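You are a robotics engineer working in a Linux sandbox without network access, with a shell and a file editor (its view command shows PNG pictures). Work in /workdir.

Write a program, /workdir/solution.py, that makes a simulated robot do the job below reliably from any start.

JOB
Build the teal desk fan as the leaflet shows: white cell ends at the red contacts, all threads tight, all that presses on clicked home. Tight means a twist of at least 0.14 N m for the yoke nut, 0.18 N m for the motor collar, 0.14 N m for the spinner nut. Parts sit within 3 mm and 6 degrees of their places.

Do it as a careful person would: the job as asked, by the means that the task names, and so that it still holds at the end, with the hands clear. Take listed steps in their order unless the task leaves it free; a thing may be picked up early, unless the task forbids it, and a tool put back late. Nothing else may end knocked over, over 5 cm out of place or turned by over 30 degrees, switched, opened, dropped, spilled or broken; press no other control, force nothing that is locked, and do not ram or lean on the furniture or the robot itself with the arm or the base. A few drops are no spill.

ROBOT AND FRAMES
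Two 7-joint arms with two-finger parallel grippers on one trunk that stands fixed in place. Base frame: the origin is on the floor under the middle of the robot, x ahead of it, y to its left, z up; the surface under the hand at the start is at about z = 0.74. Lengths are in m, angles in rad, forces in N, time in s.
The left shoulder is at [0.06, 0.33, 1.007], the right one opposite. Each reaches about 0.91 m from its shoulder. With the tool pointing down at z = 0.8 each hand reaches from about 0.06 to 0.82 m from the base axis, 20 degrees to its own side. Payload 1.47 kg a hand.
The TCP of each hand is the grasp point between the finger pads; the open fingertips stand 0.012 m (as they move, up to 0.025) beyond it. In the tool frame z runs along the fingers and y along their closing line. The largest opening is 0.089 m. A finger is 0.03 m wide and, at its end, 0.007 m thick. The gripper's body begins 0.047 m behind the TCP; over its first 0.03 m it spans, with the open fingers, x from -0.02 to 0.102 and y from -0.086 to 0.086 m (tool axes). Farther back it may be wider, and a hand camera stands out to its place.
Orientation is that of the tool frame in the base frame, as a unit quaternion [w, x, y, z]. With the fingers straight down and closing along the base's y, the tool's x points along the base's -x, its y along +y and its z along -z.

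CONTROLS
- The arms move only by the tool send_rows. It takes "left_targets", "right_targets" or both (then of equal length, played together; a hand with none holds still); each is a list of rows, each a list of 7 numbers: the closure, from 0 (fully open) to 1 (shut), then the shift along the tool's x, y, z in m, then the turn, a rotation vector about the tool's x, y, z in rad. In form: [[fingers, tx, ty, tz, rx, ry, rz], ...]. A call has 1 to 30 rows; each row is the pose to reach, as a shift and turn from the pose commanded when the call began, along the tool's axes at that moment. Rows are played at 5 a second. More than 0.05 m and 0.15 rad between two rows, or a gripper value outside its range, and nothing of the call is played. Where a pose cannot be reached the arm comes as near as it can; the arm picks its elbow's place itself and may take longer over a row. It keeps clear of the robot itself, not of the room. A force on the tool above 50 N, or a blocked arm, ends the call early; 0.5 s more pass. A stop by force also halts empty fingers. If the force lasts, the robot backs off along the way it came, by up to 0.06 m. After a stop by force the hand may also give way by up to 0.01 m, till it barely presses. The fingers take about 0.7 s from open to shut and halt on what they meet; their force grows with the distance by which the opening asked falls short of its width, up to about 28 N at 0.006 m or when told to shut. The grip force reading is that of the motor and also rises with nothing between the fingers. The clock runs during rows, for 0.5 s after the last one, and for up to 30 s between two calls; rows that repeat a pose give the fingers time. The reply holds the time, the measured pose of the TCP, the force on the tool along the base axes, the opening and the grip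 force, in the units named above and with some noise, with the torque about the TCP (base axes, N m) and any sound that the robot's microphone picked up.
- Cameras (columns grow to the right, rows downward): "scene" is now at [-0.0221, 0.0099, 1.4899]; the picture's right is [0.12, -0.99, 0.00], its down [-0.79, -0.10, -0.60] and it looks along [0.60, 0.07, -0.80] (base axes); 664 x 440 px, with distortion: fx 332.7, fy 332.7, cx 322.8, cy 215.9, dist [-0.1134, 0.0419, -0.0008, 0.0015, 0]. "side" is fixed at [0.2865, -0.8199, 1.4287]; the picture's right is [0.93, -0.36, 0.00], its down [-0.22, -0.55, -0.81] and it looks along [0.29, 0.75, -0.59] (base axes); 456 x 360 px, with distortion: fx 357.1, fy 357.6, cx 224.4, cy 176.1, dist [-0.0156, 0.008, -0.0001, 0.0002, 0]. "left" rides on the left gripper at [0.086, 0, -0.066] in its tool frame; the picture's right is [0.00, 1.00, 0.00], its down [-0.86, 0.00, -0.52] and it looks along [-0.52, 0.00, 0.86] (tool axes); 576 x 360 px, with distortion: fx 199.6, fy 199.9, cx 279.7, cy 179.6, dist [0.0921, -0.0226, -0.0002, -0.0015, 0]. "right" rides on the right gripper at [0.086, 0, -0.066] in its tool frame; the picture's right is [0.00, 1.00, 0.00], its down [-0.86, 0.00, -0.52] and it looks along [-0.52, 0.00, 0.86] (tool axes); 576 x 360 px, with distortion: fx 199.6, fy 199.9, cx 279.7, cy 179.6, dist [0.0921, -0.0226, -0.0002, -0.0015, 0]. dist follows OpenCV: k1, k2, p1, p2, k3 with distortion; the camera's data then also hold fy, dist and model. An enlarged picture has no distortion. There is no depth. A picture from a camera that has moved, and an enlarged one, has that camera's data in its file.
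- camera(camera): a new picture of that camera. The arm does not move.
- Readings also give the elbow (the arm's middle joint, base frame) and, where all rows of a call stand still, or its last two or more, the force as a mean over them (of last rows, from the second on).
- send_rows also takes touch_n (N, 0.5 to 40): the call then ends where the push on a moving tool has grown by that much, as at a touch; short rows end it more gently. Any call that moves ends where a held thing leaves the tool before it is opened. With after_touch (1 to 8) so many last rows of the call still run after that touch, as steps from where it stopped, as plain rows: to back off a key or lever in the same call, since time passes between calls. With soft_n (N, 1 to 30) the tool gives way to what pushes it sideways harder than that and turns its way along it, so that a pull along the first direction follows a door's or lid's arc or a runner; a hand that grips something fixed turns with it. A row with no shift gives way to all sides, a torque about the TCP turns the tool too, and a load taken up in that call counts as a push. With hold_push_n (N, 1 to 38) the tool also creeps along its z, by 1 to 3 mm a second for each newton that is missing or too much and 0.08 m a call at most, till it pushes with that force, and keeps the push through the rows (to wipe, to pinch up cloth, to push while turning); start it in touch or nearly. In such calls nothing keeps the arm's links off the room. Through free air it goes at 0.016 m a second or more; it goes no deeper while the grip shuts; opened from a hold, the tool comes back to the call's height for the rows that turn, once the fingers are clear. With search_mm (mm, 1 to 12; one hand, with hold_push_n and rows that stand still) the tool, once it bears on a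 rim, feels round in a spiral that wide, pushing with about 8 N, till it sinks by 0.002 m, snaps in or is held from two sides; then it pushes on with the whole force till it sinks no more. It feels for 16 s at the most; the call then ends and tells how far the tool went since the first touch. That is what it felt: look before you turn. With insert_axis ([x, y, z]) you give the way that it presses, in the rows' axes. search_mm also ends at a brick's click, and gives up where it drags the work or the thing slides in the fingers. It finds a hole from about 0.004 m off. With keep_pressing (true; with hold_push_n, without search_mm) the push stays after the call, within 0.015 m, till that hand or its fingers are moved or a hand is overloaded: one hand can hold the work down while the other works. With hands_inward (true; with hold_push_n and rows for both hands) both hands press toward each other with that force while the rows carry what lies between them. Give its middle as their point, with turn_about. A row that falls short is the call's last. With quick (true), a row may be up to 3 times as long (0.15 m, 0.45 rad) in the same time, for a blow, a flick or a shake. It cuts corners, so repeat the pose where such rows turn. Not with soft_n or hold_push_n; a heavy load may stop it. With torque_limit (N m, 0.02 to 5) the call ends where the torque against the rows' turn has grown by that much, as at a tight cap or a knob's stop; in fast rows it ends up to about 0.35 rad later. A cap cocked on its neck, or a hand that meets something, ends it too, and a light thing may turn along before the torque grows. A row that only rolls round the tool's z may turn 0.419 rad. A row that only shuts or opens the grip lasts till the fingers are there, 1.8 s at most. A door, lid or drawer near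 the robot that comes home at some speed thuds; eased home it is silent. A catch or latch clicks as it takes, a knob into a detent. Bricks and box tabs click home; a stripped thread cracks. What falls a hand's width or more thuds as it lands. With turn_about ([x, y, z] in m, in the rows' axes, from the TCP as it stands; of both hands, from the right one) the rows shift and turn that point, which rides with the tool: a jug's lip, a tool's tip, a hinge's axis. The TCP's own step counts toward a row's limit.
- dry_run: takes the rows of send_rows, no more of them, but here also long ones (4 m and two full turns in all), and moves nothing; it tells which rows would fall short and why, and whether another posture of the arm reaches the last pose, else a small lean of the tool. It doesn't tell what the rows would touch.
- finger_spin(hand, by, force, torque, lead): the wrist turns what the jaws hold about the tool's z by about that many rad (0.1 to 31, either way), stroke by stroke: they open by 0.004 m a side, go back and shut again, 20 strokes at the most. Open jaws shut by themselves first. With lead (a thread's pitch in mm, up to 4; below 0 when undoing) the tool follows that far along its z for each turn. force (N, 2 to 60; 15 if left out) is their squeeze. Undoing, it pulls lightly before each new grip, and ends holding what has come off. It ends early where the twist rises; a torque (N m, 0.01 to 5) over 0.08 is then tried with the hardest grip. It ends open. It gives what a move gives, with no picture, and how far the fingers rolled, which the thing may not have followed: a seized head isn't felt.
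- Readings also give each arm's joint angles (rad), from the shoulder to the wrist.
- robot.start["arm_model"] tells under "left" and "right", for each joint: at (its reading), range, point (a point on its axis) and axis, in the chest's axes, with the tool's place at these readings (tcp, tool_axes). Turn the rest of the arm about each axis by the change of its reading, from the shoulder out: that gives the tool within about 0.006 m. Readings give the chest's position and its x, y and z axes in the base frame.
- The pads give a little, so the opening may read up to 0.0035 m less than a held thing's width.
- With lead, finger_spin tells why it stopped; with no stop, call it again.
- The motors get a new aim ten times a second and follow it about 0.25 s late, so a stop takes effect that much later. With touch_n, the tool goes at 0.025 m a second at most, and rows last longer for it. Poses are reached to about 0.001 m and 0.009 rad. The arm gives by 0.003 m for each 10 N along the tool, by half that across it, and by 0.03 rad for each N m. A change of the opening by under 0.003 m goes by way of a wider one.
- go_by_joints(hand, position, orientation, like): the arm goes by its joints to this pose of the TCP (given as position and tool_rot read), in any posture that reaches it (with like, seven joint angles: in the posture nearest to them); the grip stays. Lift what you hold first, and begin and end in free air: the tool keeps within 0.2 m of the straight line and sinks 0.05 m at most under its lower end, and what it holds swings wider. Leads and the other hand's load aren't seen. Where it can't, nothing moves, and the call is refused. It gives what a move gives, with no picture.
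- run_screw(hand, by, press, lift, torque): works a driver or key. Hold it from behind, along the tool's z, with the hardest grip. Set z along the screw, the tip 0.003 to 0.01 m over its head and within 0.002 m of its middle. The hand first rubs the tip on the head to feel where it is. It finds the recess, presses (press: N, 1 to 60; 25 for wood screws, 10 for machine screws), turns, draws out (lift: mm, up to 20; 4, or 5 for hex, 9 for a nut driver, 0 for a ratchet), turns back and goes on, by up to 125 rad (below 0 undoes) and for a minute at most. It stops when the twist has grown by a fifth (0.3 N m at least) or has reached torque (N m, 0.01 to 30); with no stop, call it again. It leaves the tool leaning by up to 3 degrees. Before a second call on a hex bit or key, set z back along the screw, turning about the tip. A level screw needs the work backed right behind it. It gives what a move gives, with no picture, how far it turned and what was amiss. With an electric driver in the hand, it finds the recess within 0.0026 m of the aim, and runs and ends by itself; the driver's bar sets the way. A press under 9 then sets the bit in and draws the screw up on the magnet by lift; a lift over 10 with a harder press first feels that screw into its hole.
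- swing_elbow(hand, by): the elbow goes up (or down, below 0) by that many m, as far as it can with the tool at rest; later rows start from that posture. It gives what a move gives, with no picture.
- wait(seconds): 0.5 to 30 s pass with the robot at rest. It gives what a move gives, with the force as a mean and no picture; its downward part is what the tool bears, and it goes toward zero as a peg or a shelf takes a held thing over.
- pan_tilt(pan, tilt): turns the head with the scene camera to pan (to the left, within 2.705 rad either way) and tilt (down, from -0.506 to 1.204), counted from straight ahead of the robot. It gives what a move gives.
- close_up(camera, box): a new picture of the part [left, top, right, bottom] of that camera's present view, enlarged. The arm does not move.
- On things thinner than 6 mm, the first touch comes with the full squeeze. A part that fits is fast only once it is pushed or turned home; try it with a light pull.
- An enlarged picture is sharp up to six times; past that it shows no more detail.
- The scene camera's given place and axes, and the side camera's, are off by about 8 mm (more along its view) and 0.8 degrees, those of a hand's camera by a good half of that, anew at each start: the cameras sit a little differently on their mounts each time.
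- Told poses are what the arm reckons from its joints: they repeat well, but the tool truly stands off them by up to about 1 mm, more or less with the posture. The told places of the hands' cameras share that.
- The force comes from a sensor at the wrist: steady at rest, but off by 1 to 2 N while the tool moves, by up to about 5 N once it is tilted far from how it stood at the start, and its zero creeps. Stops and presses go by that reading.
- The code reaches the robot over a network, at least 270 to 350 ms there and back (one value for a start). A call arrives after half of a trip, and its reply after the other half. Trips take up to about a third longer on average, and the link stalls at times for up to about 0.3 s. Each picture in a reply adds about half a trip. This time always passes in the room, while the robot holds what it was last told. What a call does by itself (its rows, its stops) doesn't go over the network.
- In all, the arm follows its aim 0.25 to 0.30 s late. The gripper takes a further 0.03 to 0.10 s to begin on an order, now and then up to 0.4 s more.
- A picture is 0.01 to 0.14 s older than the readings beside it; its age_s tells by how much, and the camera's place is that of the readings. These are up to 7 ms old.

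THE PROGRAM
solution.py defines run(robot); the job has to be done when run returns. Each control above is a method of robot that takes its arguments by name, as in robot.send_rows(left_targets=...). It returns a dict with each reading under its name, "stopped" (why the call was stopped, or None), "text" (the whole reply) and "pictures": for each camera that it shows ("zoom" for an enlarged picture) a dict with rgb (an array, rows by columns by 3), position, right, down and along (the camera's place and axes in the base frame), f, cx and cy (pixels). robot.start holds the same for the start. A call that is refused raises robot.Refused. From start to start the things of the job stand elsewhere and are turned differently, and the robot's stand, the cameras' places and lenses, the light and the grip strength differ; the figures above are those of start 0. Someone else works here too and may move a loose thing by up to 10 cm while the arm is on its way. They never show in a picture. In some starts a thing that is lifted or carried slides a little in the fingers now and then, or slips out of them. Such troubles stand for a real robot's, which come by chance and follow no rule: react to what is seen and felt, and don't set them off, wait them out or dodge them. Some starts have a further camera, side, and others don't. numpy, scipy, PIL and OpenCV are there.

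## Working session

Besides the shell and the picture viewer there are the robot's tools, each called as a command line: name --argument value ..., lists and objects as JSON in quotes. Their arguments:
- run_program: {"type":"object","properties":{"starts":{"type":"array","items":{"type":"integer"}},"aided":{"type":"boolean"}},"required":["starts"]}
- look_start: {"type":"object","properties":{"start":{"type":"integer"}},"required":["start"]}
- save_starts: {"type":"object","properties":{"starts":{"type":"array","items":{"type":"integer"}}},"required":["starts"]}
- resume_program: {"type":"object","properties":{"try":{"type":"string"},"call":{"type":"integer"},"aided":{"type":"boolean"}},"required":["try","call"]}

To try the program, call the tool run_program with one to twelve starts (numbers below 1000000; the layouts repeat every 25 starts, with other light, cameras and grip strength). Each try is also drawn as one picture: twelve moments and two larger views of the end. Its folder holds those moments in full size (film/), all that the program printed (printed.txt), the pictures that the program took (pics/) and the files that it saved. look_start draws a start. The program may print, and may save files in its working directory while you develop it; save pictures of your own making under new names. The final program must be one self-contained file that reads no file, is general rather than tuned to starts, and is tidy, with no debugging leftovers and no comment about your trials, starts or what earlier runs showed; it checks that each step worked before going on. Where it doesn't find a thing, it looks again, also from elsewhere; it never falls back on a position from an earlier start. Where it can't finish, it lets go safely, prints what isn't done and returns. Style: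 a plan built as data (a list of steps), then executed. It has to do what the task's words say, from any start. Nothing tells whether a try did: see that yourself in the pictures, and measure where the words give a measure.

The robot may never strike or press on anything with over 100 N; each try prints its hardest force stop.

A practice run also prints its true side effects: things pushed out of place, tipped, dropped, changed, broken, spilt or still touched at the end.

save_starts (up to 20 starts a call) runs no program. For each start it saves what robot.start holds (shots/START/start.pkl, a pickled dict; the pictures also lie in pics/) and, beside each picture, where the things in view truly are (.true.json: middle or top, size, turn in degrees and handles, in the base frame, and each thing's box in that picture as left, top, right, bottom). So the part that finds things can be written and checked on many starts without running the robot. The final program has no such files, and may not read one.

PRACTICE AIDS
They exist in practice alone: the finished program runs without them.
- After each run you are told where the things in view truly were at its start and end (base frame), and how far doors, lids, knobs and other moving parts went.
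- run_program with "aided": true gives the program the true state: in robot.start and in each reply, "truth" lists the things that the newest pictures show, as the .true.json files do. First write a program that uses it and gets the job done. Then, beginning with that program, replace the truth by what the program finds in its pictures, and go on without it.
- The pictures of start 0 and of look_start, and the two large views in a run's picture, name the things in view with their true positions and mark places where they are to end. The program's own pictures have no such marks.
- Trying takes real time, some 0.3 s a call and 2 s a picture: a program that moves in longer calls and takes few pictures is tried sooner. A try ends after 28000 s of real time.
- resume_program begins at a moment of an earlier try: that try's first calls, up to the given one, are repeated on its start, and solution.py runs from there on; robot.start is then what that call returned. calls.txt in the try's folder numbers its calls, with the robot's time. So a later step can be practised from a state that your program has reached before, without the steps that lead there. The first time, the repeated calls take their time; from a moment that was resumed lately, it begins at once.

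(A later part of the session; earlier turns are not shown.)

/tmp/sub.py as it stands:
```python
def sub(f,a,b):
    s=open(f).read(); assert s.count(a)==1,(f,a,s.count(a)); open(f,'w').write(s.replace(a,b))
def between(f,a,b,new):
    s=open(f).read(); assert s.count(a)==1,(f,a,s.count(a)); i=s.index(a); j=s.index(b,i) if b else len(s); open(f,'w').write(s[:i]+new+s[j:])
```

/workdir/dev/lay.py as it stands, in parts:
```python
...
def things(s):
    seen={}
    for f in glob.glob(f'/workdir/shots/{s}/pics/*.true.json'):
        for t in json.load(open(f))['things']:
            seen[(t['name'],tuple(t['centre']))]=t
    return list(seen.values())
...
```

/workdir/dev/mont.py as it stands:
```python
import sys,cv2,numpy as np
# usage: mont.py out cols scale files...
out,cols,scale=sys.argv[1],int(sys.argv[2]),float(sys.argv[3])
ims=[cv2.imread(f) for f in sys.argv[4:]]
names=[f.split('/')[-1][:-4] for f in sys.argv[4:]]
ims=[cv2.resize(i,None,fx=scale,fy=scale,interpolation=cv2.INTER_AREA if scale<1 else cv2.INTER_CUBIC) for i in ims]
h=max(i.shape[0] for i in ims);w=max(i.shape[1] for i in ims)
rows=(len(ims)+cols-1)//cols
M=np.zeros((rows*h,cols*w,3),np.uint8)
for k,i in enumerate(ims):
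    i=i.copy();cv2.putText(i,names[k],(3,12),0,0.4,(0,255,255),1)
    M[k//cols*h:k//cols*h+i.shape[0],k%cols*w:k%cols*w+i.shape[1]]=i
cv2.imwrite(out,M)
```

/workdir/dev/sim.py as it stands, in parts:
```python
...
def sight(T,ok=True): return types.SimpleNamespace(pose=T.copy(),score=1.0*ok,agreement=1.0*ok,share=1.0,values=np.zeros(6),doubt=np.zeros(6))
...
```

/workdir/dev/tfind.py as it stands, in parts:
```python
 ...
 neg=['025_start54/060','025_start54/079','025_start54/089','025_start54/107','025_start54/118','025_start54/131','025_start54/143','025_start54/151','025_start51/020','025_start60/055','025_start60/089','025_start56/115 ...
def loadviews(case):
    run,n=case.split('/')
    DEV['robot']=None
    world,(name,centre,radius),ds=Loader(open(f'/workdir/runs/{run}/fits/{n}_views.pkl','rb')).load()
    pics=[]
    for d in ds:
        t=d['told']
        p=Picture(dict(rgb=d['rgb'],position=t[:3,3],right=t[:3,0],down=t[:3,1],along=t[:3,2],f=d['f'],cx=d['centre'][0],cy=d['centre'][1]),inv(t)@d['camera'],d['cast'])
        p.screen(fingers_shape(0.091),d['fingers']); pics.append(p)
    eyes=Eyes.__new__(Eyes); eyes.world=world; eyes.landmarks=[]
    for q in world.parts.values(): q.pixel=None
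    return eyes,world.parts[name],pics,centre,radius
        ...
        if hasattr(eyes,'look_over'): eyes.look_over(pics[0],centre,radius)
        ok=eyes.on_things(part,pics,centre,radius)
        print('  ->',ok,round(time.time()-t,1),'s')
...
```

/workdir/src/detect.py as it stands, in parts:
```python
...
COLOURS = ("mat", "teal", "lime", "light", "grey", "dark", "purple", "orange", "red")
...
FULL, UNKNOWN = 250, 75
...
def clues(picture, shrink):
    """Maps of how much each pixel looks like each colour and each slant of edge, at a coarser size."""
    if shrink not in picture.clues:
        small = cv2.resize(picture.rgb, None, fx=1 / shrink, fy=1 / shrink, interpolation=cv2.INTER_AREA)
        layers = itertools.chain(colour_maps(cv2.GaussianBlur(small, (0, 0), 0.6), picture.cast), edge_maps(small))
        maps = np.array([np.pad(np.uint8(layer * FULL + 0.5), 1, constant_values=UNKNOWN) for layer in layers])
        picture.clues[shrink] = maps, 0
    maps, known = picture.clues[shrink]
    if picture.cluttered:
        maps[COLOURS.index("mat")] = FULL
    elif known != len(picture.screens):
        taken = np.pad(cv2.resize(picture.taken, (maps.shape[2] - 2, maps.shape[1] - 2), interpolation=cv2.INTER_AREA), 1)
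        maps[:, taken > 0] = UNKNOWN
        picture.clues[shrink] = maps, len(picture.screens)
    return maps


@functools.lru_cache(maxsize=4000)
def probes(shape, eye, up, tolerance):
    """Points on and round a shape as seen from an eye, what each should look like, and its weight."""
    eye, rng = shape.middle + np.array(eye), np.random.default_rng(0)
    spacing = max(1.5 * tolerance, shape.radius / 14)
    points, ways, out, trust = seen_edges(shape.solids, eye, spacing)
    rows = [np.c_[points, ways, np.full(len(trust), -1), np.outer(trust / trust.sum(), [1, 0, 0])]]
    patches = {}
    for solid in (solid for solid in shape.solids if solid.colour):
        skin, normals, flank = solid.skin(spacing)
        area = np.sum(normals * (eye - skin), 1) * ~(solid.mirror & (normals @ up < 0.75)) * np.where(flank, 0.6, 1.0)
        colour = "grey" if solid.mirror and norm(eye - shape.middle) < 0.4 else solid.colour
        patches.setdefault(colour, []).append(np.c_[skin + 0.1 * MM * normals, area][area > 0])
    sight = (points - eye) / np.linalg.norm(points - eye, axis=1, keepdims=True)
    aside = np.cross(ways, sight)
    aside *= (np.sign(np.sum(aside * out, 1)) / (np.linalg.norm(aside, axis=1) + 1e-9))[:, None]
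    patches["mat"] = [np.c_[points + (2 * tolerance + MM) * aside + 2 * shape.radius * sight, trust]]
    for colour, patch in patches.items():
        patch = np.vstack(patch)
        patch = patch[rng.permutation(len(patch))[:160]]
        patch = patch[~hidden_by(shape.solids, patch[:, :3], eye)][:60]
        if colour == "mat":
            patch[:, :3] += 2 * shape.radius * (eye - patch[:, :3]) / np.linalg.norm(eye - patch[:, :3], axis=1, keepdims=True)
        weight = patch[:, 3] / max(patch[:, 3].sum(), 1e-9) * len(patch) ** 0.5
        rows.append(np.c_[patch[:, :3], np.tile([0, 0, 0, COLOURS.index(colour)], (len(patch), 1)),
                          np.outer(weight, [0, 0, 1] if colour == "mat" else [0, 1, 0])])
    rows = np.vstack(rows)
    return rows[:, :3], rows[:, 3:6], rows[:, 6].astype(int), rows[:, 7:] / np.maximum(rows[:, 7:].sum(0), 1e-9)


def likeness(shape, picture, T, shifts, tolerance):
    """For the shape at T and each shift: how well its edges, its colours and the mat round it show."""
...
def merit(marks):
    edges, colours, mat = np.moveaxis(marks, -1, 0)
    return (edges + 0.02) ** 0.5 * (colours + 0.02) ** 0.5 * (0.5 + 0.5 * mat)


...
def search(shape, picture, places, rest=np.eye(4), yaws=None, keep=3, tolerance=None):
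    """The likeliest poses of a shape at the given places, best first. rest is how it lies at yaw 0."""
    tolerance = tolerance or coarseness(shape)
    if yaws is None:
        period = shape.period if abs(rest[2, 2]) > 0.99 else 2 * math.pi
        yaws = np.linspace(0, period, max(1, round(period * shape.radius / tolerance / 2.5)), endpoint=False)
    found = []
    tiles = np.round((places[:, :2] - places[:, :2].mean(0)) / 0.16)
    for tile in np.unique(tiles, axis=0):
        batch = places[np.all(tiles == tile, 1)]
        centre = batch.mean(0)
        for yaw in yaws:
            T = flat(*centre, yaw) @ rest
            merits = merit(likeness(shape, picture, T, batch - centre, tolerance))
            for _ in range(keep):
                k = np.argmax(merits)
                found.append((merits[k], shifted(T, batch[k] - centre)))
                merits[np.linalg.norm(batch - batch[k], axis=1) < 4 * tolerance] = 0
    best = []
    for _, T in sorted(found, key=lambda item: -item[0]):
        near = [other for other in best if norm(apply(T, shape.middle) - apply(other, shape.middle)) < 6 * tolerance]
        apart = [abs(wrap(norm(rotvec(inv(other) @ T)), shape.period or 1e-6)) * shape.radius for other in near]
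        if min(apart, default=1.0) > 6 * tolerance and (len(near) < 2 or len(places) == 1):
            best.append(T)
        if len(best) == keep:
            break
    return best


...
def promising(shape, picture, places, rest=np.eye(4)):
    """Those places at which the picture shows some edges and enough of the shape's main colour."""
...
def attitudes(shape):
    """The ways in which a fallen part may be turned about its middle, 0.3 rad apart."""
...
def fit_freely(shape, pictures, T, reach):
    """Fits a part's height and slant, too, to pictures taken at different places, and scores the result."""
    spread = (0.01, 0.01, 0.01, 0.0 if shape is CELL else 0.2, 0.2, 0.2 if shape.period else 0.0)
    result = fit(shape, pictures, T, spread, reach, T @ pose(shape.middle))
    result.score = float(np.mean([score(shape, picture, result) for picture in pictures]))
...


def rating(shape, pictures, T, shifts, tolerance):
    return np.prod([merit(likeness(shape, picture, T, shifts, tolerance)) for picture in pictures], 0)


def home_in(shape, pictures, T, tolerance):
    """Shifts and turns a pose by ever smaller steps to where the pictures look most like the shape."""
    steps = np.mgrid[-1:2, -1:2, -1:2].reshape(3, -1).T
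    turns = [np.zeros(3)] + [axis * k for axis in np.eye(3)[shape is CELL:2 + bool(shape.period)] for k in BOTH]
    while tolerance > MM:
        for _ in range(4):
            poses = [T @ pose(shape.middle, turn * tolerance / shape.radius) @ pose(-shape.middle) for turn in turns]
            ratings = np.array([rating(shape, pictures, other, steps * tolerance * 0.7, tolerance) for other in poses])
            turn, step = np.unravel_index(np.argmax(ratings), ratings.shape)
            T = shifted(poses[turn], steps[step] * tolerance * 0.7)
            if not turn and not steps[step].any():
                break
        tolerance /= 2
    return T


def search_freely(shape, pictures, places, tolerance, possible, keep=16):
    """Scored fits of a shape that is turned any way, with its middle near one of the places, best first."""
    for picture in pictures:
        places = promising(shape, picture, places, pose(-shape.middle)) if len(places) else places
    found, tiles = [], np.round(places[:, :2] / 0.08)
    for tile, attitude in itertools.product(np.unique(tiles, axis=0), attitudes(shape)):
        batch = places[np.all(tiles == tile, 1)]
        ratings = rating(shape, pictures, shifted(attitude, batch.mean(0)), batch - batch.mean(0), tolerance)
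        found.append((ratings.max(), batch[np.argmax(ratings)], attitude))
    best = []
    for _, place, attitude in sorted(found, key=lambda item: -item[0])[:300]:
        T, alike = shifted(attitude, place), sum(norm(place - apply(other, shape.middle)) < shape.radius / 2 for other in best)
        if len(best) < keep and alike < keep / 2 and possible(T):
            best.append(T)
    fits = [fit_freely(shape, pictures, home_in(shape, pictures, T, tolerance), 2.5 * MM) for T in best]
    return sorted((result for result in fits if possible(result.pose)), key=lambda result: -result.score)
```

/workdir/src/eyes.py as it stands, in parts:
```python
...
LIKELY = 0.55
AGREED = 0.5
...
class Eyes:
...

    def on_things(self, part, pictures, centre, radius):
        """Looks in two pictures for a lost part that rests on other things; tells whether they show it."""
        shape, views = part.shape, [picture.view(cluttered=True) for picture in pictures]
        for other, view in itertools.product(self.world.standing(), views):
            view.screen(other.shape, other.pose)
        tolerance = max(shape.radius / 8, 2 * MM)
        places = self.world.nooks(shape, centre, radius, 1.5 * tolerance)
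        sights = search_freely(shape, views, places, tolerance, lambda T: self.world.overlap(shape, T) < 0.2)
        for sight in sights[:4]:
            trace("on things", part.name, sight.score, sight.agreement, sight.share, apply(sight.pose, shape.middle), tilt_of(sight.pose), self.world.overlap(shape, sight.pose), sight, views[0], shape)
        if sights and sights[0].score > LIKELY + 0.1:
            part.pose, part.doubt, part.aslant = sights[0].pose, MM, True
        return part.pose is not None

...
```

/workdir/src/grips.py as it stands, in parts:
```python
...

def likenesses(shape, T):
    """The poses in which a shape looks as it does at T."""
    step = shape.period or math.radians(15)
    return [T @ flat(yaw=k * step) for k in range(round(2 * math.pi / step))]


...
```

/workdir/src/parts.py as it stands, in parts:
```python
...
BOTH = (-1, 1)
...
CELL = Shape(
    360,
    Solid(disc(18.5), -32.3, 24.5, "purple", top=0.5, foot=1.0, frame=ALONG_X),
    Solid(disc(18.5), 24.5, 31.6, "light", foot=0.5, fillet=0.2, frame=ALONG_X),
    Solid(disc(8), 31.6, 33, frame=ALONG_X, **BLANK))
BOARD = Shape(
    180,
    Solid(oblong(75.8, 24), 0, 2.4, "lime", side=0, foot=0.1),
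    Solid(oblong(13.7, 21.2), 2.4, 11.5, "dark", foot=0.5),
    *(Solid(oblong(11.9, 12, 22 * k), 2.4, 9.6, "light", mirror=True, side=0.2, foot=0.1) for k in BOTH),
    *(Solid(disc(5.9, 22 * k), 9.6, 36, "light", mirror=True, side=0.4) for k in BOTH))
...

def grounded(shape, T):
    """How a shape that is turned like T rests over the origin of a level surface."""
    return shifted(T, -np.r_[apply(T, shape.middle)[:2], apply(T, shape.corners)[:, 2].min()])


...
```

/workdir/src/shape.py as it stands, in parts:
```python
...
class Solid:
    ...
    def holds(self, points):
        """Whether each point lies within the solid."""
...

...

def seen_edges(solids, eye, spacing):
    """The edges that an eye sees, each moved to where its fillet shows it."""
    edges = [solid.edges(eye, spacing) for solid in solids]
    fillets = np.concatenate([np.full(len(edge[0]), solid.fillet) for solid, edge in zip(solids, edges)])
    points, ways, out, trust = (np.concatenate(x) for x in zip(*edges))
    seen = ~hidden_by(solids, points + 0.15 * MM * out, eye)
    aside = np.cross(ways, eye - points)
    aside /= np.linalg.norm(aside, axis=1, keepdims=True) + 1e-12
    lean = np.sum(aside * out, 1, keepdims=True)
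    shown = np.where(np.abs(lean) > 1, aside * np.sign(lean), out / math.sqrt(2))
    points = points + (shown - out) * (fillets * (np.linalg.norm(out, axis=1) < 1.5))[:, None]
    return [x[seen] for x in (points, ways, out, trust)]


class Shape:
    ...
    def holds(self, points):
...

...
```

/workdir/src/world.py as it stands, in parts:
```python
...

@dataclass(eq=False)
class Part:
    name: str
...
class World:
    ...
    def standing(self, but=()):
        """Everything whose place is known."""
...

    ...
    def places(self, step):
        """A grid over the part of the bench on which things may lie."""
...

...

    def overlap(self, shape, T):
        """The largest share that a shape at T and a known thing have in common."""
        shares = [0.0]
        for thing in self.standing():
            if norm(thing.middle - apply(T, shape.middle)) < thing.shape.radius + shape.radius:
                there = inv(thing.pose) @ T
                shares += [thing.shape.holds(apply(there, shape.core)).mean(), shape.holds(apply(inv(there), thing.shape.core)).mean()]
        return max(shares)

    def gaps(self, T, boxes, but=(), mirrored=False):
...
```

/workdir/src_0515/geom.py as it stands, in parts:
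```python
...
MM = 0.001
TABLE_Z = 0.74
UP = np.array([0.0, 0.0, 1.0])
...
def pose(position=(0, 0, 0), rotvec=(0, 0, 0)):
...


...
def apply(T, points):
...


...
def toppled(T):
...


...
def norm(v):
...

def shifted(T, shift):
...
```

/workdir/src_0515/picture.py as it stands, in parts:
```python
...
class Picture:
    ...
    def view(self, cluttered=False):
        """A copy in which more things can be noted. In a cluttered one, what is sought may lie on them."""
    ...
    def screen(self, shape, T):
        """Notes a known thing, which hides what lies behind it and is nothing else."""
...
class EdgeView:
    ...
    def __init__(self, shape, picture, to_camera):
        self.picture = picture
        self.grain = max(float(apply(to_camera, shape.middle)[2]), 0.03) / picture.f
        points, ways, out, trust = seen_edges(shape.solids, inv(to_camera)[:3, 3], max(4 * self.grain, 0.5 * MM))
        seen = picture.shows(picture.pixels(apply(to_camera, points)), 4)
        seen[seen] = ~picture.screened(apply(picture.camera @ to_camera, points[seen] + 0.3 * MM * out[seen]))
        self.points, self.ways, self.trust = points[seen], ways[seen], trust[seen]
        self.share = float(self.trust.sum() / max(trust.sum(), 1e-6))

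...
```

View /tmp/m.jpg

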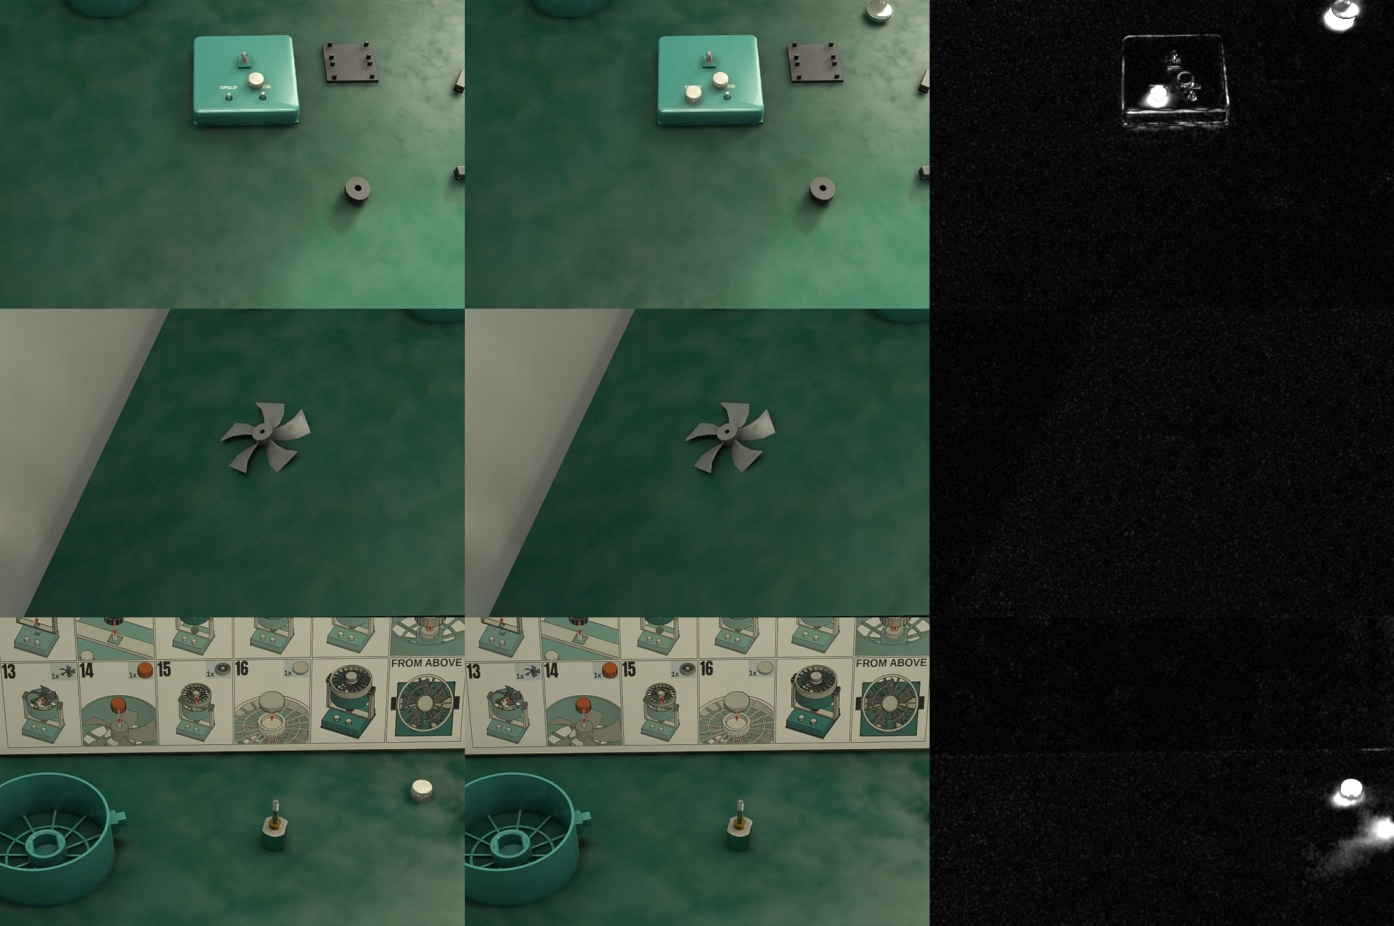

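```bash
cd /workdir/src; cat > /tmp/e4.py <<'EOF'
from sub import *
sub('shape.py', '''def seen_edges(solids, eye, spacing):
    """The edges that an eye sees, each moved to where its fillet shows it."""
''', '''def seen_edges(solids, eye, spacing, evenly):
    """The edges that an eye sees, each moved to where its fillet shows it; evenly, all stretches count alike."""
''')
sub('shape.py', '''    return [x[seen] for x in (points, ways, out, trust)]
''', '''    if evenly and seen.any():
        rays = (points - eye)[seen] / np.linalg.norm((points - eye)[seen], axis=1, keepdims=True)
        trust[seen] = 3 / np.maximum(3, cKDTree(rays).query_ball_point(rays, 1.5 * spacing / norm(eye), return_length=True))
    return [x[seen] for x in (points, ways, out, trust)]
''')
sub('picture.py', '''        points, ways, out, trust = seen_edges(shape.solids, inv(to_camera)[:3, 3], max(4 * self.grain, 0.5 * MM))
''', '''        eye, evenly = inv(to_camera)[:3, 3], toppled(picture.camera @ to_camera)
        points, ways, out, trust = seen_edges(shape.solids, eye, max(4 * self.grain, 0.5 * MM), evenly)
''')
sub('detect.py', "seen_edges(shape.solids, eye, spacing)", "seen_edges(shape.solids, eye, spacing, up != (0, 0, 1))")
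sub('detect.py', '''        batch = places[np.all(tiles == tile, 1)]
        ratings = rating(shape, pictures, shifted(attitude, batch.mean(0)), batch - batch.mean(0), tolerance)
        found.append((ratings.max(), batch[np.argmax(ratings)], attitude))
''', '''        batch = places[np.all(tiles == tile, 1) & (places[:, 2] + lowest(shape, attitude) > TABLE_Z - tolerance)]
        if len(batch):
            ratings = rating(shape, pictures, shifted(attitude, batch.mean(0)), batch - batch.mean(0), tolerance)
            found.append((ratings.max(), batch[np.argmax(ratings)], attitude))
''')
sub('detect.py', '''            turn, step = np.unravel_index''', '''            ratings *= [lowest(shape, other) + steps[:, 2] * tolerance * 0.7 > TABLE_Z - tolerance / 2 for other in poses]
            turn, step = np.unravel_index''')
sub('detect.py', '''    return sorted((result for result in fits if possible(result.pose)), key=lambda result: -result.score)
''', '''    fits = [result for result in fits if possible(result.pose) and lowest(shape, result.pose) > TABLE_Z - 3 * MM]
    return sorted(fits, key=lambda result: -result.score)
''')
sub('parts.py', '''def grounded(shape, T):''', '''def lowest(shape, T):
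    return apply(T, shape.corners)[:, 2].min()


def grounded(shape, T):''')
sub('parts.py', "apply(T, shape.corners)[:, 2].min()])", "lowest(shape, T)])")
sub('eyes.py', '''    def on_things(self, part, pictures, centre, radius):''', '''    def on_things(self, part, pictures, centre, radius, where):''')
sub('eyes.py', '''search_freely(shape, views, places, tolerance''', '''search_freely(shape, views, places[where(places)], tolerance''')
EOF
PYTHONPATH=../dev python /tmp/e4.py; cd ../dev; python - <<'EOF'
from sub import *
sub('tfind.py',"        ok=eyes.on_things(part,pics,centre,radius)", '''        where=lambda p:np.ones(len(p),bool)
        if case in NEAR:
            eye=np.array([-0.02,0,1.49]); ray=np.array(NEAR[case])-eye; ray/=norm(ray)
            where=lambda p:np.linalg.norm(np.cross(p-eye,ray),axis=1)<part.shape.radius+0.012
        ok=eyes.on_things(part,pics,centre,radius,where)''')
sub('tfind.py',"def loadviews", '''NEAR={'025_start53/024':(0.48,-0.05,0.76),'025_start56/120':(0.40,-0.05,0.87),'025_start59/048':(0.34,0.1,0.78),'025_start59/079':(0.43,0.06,0.83),
'025_start60/057':(0.31,0.03,0.755),'025_start60/069':(0.31,0.03,0.755),'025_start60/094':(0.31,0.03,0.755)}
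def loadviews''')
EOF
grep -E "on things|on mat" /workdir/runs/025_start56/log.txt | tail -5;  (python tfind.py p pos > /tmp/p.txt 2>&1 &  python tfind.py n neg > /tmp/n.txt 2>&1; wait); cat /tmp/p.txt; grep -E -A1 "==" /tmp/n.txt | grep -v "^--" | paste - -
```

```text
[532 866s] on things motor 0.43 0.28 0.72 [ 0.82 -0.17  0.79] 2.28 #119
[536 877s] on mat motor 0.46 [ 0.44 -0.09  0.75] 1.82 #121
[536 877s] on mat motor 0.45 [ 0.44 -0.09  0.75] 1.82 #122
[536 877s] on mat motor 0.41 [ 0.43 -0.1   0.75] 1.57 #123
[536 877s] on things motor 0.76 0.67 0.78 [0.32 0.03 0.78] 2.29 #124
== 025_start53/024 base 0.12433061870357896
   on things base 0.7 0.48 1.0 [ 0.48 -0.04  0.78] 0.41 0.0
   on things base 0.67 0.47 1.0 [ 0.49 -0.04  0.78] 0.52 0.0
   on things base 0.66 0.49 1.0 [ 0.48 -0.04  0.77] 0.35 0.1
   on things base 0.49 0.33 1.0 [ 0.49 -0.03  0.76] 0.14 0.18
  -> True 40.4 s
== 025_start56/120 motor 0.12
   on things motor 0.77 0.61 0.72 [ 0.38 -0.02  0.86] 0.39 0.08
   on things motor 0.74 0.6 0.7 [ 0.38 -0.02  0.86] 0.19 0.08
   on things motor 0.69 0.53 0.69 [ 0.38 -0.02  0.85] 0.38 0.06
   on things motor 0.69 0.52 0.72 [ 0.38 -0.02  0.86] 0.55 0.06
  -> True 16.0 s
== 025_start59/048 shell 0.12
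   on things shell 0.8 0.88 1.0 [0.34 0.1  0.78] 0.25 0.12
   on things shell 0.8 0.88 1.0 [0.34 0.1  0.78] 0.25 0.12
   on things shell 0.54 0.27 1.0 [0.33 0.1  0.8 ] 0.54 0.01
   on things shell 0.53 0.33 1.0 [0.34 0.1  0.8 ] 0.49 0.04
  -> True 11.1 s
== 025_start59/079 yoke 0.12823059604827813
   on things yoke 0.88 0.88 0.95 [0.44 0.07 0.83] 0.01 0.0
   on things yoke 0.7 0.42 0.77 [0.44 0.07 0.82] 0.17 0.16
   on things yoke 0.52 0.22 0.75 [0.41 0.06 0.82] 0.5 0.07
   on things yoke 0.51 0.2 0.72 [0.41 0.07 0.82] 0.57 0.12
  -> True 83.9 s
== 025_start60/057 board 0.12
   on things board 0.64 0.52 1.0 [0.31 0.04 0.76] 2.79 0.01
   on things board 0.61 0.35 1.0 [0.31 0.03 0.76] 2.93 0.02
   on things board 0.57 0.44 1.0 [0.34 0.02 0.79] 2.01 0.0
   on things board 0.56 0.44 0.99 [0.33 0.02 0.77] 2.44 0.0
  -> False 18.7 s
== 025_start60/069 board 0.12
   on things board 0.88 0.7 1.0 [0.3  0.03 0.75] 2.12 0.0
   on things board 0.57 0.44 1.0 [0.31 0.03 0.78] 2.57 0.0
   on things board 0.56 0.47 1.0 [0.31 0.04 0.77] 2.7 0.0
   on things board 0.54 0.41 1.0 [0.31 0.03 0.76] 2.57 0.0
  -> True 11.0 s
== 025_start60/094 board 0.12
   on things board 0.58 0.38 1.0 [0.31 0.03 0.78] 2.55 0.0
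   on things board 0.56 0.5 1.0 [0.31 0.04 0.77] 2.58 0.0
   on things board 0.56 0.41 1.0 [0.31 0.03 0.76] 3.01 0.04
   on things board 0.56 0.38 1.0 [0.31 0.03 0.76] 2.69 0.02
  -> False 7.2 s
== 025_start54/060 knob2 0.042286679779338275	   on things knob2 0.77 0.43 0.89 [ 0.83 -0.38  0.76] 1.54 0.08
== 025_start54/079 knob2 0.042286679779338275	   on things knob2 0.65 0.29 0.99 [ 0.59 -0.38  0.76] 0.45 0.08
== 025_start54/089 knob2 0.042286679779338275	   on things knob2 0.62 0.31 1.0 [ 0.75 -0.39  0.75] 1.06 0.07
== 025_start54/107 knob2 0.042286679779338275	   on things knob2 0.63 0.39 1.0 [ 0.64 -0.39  0.8 ] 1.53 0.0
== 025_start54/118 knob2 0.042286679779338275	   on things knob2 0.66 0.4 1.0 [ 0.66 -0.45  0.8 ] 1.65 0.0
== 025_start54/131 knob2 0.12	   on things knob2 0.68 0.48 1.0 [ 0.37 -0.47  0.76] 1.7 0.0
== 025_start54/143 knob2 0.042286679779338275	   on things knob2 0.61 0.27 0.93 [ 0.69 -0.37  0.8 ] 1.86 0.04
== 025_start54/151 knob2 0.042286679779338275	   on things knob2 0.61 0.28 1.0 [ 0.66 -0.45  0.79] 0.18 0.0
== 025_start51/020 weight1 0.0640529734384532	   on things weight1 0.7 0.43 1.0 [ 0.7  -0.4   0.78] 1.13 0.05
== 025_start60/055 board 0.07363954628545077	   on things board 0.46 0.27 0.98 [ 0.82 -0.45  0.85] 1.47 0.0
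== 025_start60/089 board 0.07363954628545077	   on things board 0.52 0.27 0.95 [ 0.77 -0.42  0.78] 1.58 0.16
== 025_start56/115 motor 0.06030387763966849	   on things motor 0.55 0.27 1.0 [ 0.84 -0.15  0.76] 2.22 0.0
```

View /tmp/p.jpg

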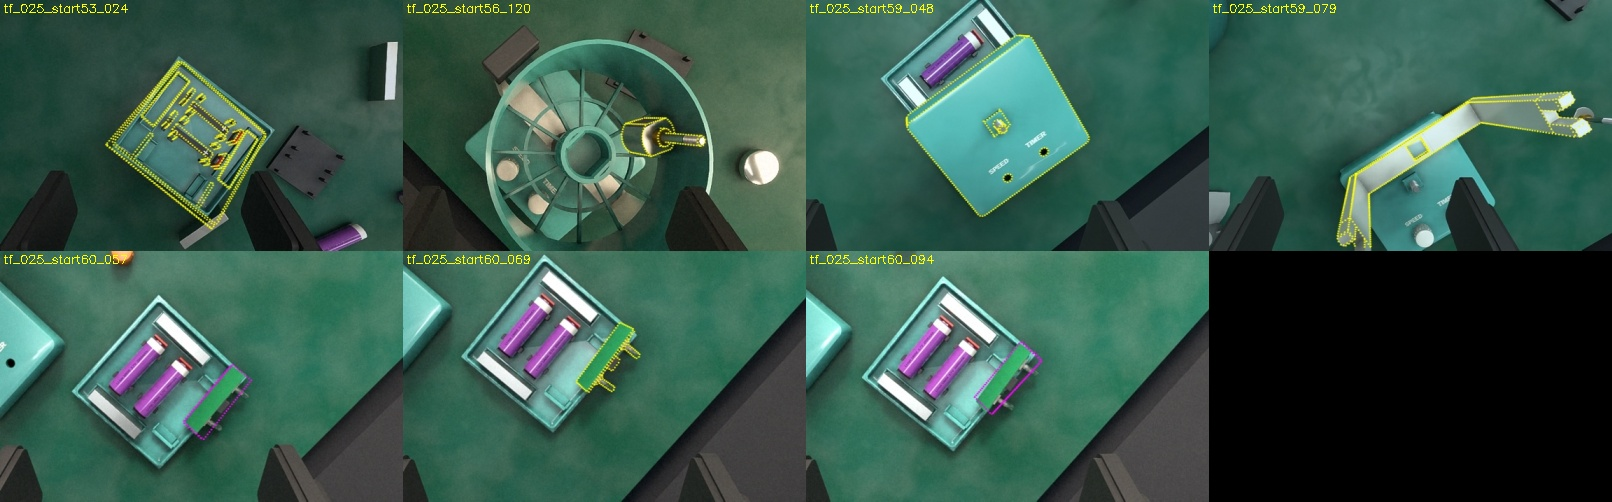

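```bash
cd /workdir/src; cat > /tmp/e5.py <<'EOF'
from sub import *
between('detect.py', '''    if picture.cluttered:
''', '''    return maps
''', '''    if known != len(picture.screens):
        taken = np.pad(cv2.resize(picture.taken, (maps.shape[2] - 2, maps.shape[1] - 2), interpolation=cv2.INTER_AREA), 1)
        if picture.cluttered:
            maps[COLOURS.index("mat"), cv2.dilate(taken, np.ones((3, 3))) > 0] = FULL
        else:
            maps[:, taken > 0] = UNKNOWN
        picture.clues[shrink] = maps, len(picture.screens)
''')
between('detect.py', 'def home_in(', None, '''def home_in(shape, pictures, T, tolerance):
    """Shifts and turns a pose step by step to where the pictures look most like the shape; gives its rating, too."""
    steps = np.mgrid[-1:2, -1:2, -1:2].reshape(3, -1).T * 0.7 * tolerance
    turns = [np.zeros(3)] + [axis * k for axis in np.eye(3)[shape is CELL:2 + bool(shape.period)] for k in BOTH]
    for _ in range(6):
        poses = [T @ pose(shape.middle, turn * tolerance / shape.radius) @ pose(-shape.middle) for turn in turns]
        ratings = np.array([rating(shape, pictures, other, steps, tolerance) for other in poses])
        turn, step = np.unravel_index(np.argmax(ratings), ratings.shape)
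        T = shifted(poses[turn], steps[step])
        if not turn and not steps[step].any():
            break
    return ratings.max(), T


def distinct(shape, rated, apart, keep, possible):
    """The best of some rated poses that are possible and differ from each other."""
    marks, best = [shape.middle, shape.middle + UP * shape.radius, shape.middle + (shape.radius * bool(shape.period), 0, 0)], []
    for _, T in sorted(rated, key=lambda item: -item[0]):
        alike = np.array([apply(like, marks) for like in likenesses(shape, T)[:5 if shape.period else 1]])
        if all(np.linalg.norm(alike - apply(other, marks), axis=2).max(1).min() > apart for other in best) and possible(T):
            best.append(T)
        if len(best) == keep:
            break
    return best


def search_freely(shape, pictures, places, tolerance, possible):
    """Scored fits of a shape that is turned any way, with its middle near one of the places, best first."""
    for picture in pictures:
        places = promising(shape, picture, places, pose(-shape.middle)) if len(places) else places
    rated, tiles = [], np.round((places[:, :2] - places[:, :2].min(0, initial=9)) // 0.08)
    for tile, attitude in itertools.product(np.unique(tiles, axis=0), attitudes(shape)):
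        batch = places[np.all(tiles == tile, 1)]
        ratings = rating(shape, pictures, shifted(attitude, batch.mean(0)), batch - batch.mean(0), tolerance)
        rated.append((ratings.max(), shifted(attitude, batch[np.argmax(ratings)])))
    for keep in (40, 20, 12):
        rated = [home_in(shape, pictures, T, tolerance) for T in distinct(shape, rated, 3 * tolerance, keep, possible)]
        tolerance = max(tolerance / 2, MM)
    fits = [fit_freely(shape, pictures, T, 3 * MM) for T in distinct(shape, rated, 2 * MM, 10, possible)]
    fits = [fit_freely(shape, pictures, result.pose, 1.5 * MM) for result in fits]
    return sorted((result for result in fits if possible(result.pose)), key=lambda result: -result.score - result.agreement)
''')
sub('detect.py', '''    return np.prod([merit(likeness(shape, picture, T, shifts, tolerance)) for picture in pictures], 0)
''', '''    """How much all pictures look like the shape at T with each shift; not at all where it sinks into the bench."""
    ratings = np.float32(lowest(shape, T) + shifts[:, 2] > TABLE_Z - tolerance)
    for picture in pictures if ratings.any() else ():
        ratings[ratings > 0] *= merit(likeness(shape, picture, T, shifts[ratings > 0], tolerance))
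    return ratings
''')
s=open('grips.py').read()
i=s.index('def likenesses'); j=s.index('@dataclass\nclass Grasp')
f=s[i:j]; open('grips.py','w').write(s[:i]+s[j:])
sub('parts.py','def lowest(shape, T):',f+'def lowest(shape, T):')
sub('world.py', '''    def overlap(self, shape, T):
        """The largest share that a shape at T and a known thing have in common."""
        shares = [0.0]
        for thing in self.standing():
            if norm(thing.middle - apply(T, shape.middle)) < thing.shape.radius + shape.radius:
                there = inv(thing.pose) @ T
                shares += [thing.shape.holds(apply(there, shape.core)).mean(), shape.holds(apply(inv(there), thing.shape.core)).mean()]
        return max(shares)
''', '''    def possible(self, shape, T):
        """Whether a shape at T keeps fairly clear of the bench and of the known things."""
        for thing in self.standing():
            if norm(thing.middle - apply(T, shape.middle)) < thing.shape.radius + shape.radius:
                there = inv(thing.pose) @ T
                if max(thing.shape.holds(apply(there, shape.core)).mean(), shape.holds(apply(inv(there), thing.shape.core)).mean()) > 0.25:
                    return False
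        return lowest(shape, T) > TABLE_Z - shape.radius / 7
''')
sub('eyes.py', 'lambda T: self.world.overlap(shape, T) < 0.2', 'functools.partial(self.world.possible, shape)')
sub('eyes.py', ' self.world.overlap(shape, sight.pose),', '')
sub('eyes.py', 'sights[0].score > LIKELY + 0.1:', 'sights[0].score > LIKELY + 0.1 and sights[0].agreement > AGREED:')
EOF
PYTHONPATH=../dev python /tmp/e5.py; cd ../dev; (python tfind.py p pos > /tmp/p.txt 2>&1 &  python tfind.py n neg > /tmp/n.txt 2>&1; wait); grep -A2 -E "==|Error" /tmp/p.txt; grep -e "->" /tmp/p.txt | tr '\n' ' '; grep -E -A1 "==" /tmp/n.txt | grep -v "^--" | paste - - | cut -c1-22,45-
```

```text
== 025_start53/024 base 0.12433061870357896
   on things base 0.81 0.8 1.0 [ 0.48 -0.04  0.77] 0.01
   on things base 0.81 0.8 1.0 [ 0.48 -0.04  0.77] 0.01
--
== 025_start56/120 motor 0.12
   on things motor 0.79 0.75 0.74 [ 0.38 -0.02  0.86] 0.36
   on things motor 0.79 0.75 0.74 [ 0.38 -0.02  0.86] 0.36
--
== 025_start59/048 shell 0.12
   on things shell 0.8 0.88 1.0 [0.34 0.1  0.78] 0.25
   on things shell 0.49 0.33 1.0 [0.34 0.1  0.8 ] 0.48
--
== 025_start59/079 yoke 0.12823059604827813
   on things yoke 0.87 0.88 0.95 [0.44 0.07 0.83] 0.01
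   on things yoke 0.59 0.33 0.83 [0.43 0.05 0.82] 0.42
--
== 025_start60/057 board 0.12
   on things board 0.65 0.52 1.0 [0.31 0.04 0.76] 2.78
   on things board 0.66 0.51 1.0 [0.31 0.04 0.76] 2.78
--
== 025_start60/069 board 0.12
   on things board 0.88 0.7 1.0 [0.3  0.03 0.75] 2.12
   on things board 0.54 0.4 1.0 [0.31 0.03 0.77] 2.49
--
== 025_start60/094 board 0.12
   on things board 0.86 0.69 1.0 [0.3  0.03 0.75] 2.12
   on things board 0.68 0.47 1.0 [0.31 0.03 0.75] 2.52
  -> True 37.5 s   -> True 12.7 s   -> True 12.1 s   -> True 72.6 s   -> True 14.4 s   -> True 16.6 s   -> True 7.1 s == 025_start54/060 kno5	   on things knob2 0.76 0.4 1.0 [ 0.83 -0.38  0.76] 1.55
== 025_start54/079 kno5	   on things knob2 0.67 0.31 1.0 [ 0.59 -0.38  0.77] 1.79
== 025_start54/089 kno5	   on things knob2 0.71 0.49 1.0 [ 0.75 -0.39  0.75] 1.61
== 025_start54/107 kno5	   on things knob2 0.61 0.3 0.93 [ 0.62 -0.3   0.76] 1.45
== 025_start54/118 kno5	   on things knob2 0.65 0.37 1.0 [ 0.66 -0.45  0.8 ] 1.52
== 025_start54/131 knonob2 0.69 0.42 1.0 [ 0.33 -0.55  0.85] 1.38
== 025_start54/143 kno5	   on things knob2 0.62 0.33 0.91 [ 0.7  -0.38  0.8 ] 2.1
== 025_start54/151 kno5	   on things knob2 0.66 0.39 1.0 [ 0.66 -0.45  0.8 ] 1.64
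== 025_start51/020 wei2	   on things weight1 0.7 0.44 1.0 [ 0.7  -0.4   0.79] 1.14
== 025_start60/055 boa	   on things board 0.41 0.31 1.0 [ 0.82 -0.45  0.84] 1.42
== 025_start60/089 boa	   on things board 0.45 0.2 0.99 [ 0.79 -0.41  0.76] 1.14
== 025_start56/115 mot	   on things motor 0.47 0.31 1.0 [ 0.85 -0.15  0.77] 2.52
```

View /tmp/p.jpg

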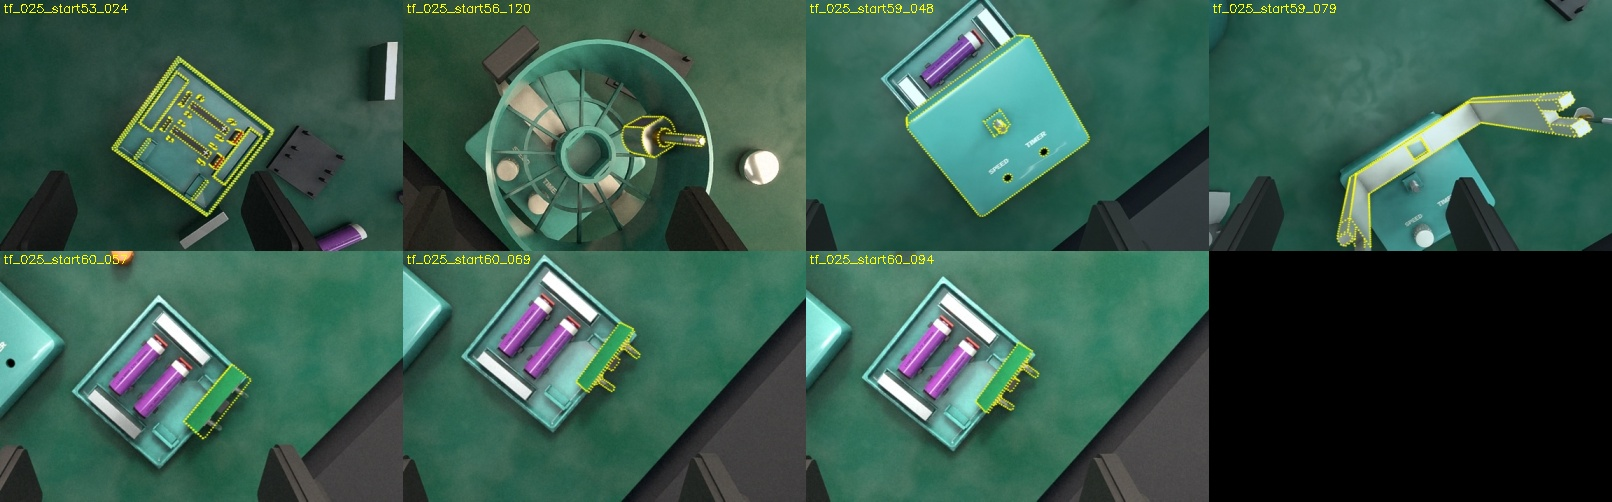

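```bash
cd /workdir/dev; cat > /tmp/d.py <<'EOF'
import sys
sys.argv=['x']
sys.path.insert(0,'/workdir/dev')
from tfind import *
def go(case):
    eyes,part,pics,centre,radius=loadviews(case)
    ck.trace=lambda *a:0
    eye=np.array([-0.02,0,1.49]); ray=np.array(NEAR[case])-eye; ray/=norm(ray)
    return eyes,part,pics,centre,radius,lambda p:np.linalg.norm(np.cross(p-eye,ray),axis=1)<part.shape.radius+0.012
eyes,part,pics,centre,radius,where=go('025_start60/069')
eyes.on_things(part,pics,centre,radius,where); T=part.pose
eyes,part,pics,centre,radius,where=go('025_start60/057')
views=[p.view(cluttered=True) for p in pics]
for o in eyes.world.standing():
    for v in views: v.screen(o.shape,o.pose)
r=fit_freely(BOARD,views,T,3*MM); print(r.score,r.agreement,apply(r.pose,BOARD.middle)*1000)
m=apply(r.pose,BOARD.middle)
print([len(promising(BOARD,v,m[None],pose(-BOARD.middle))) for v in views])
for tol in (5.45*MM,2.7*MM,1.36*MM):
    print(tol,[likeness(BOARD,v,r.pose,np.zeros((1,3)),tol) for v in views],rating(BOARD,views,r.pose,np.zeros((1,3)),tol))
_d=ck.distinct
def d(shape,rated,apart,keep,possible):
    out=_d(shape,rated,apart,keep,possible)
    print(keep,np.sort([x for x,_ in rated])[::-1][[0,5,min(len(rated)-1,100)]],'nearest',sorted((round(norm(o[:3,2]-r.pose[:3,2]),2),round(norm(apply(o,BOARD.middle)-m)*1000),k) for k,o in enumerate(out))[:3])
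    return out
ck.distinct=d
eyes.on_things(part,pics,centre,radius,where)
EOF
python /tmp/d.py
```

```text
0.8765985071659088 0.7072394857194975 [299.36  31.91 753.57]
[0, 1]
0.00545 [array([[0.77, 0.54, 1.  ]], dtype=float32), array([[0.85, 0.76, 1.  ]], dtype=float32)] [0.55]
0.0027 [array([[0.86, 0.74, 1.  ]], dtype=float32), array([[0.9 , 0.81, 1.  ]], dtype=float32)] [0.72]
0.00136 [array([[0.91, 0.87, 1.  ]], dtype=float32), array([[0.91, 0.95, 0.99]], dtype=float32)] [0.86]
40 [0.65 0.57 0.35] nearest [(0.59, 18, 34), (0.63, 17, 29), (0.63, 23, 30)]
20 [0.76 0.73 0.37] nearest [(0.56, 12, 4), (0.59, 9, 5), (0.66, 13, 12)]
12 [0.62 0.57 0.  ] nearest [(0.56, 11, 0), (0.59, 9, 1), (0.63, 14, 3)]
10 [0.5  0.47 0.39] nearest [(0.53, 9, 0), (0.53, 10, 3), (0.61, 13, 5)]
```

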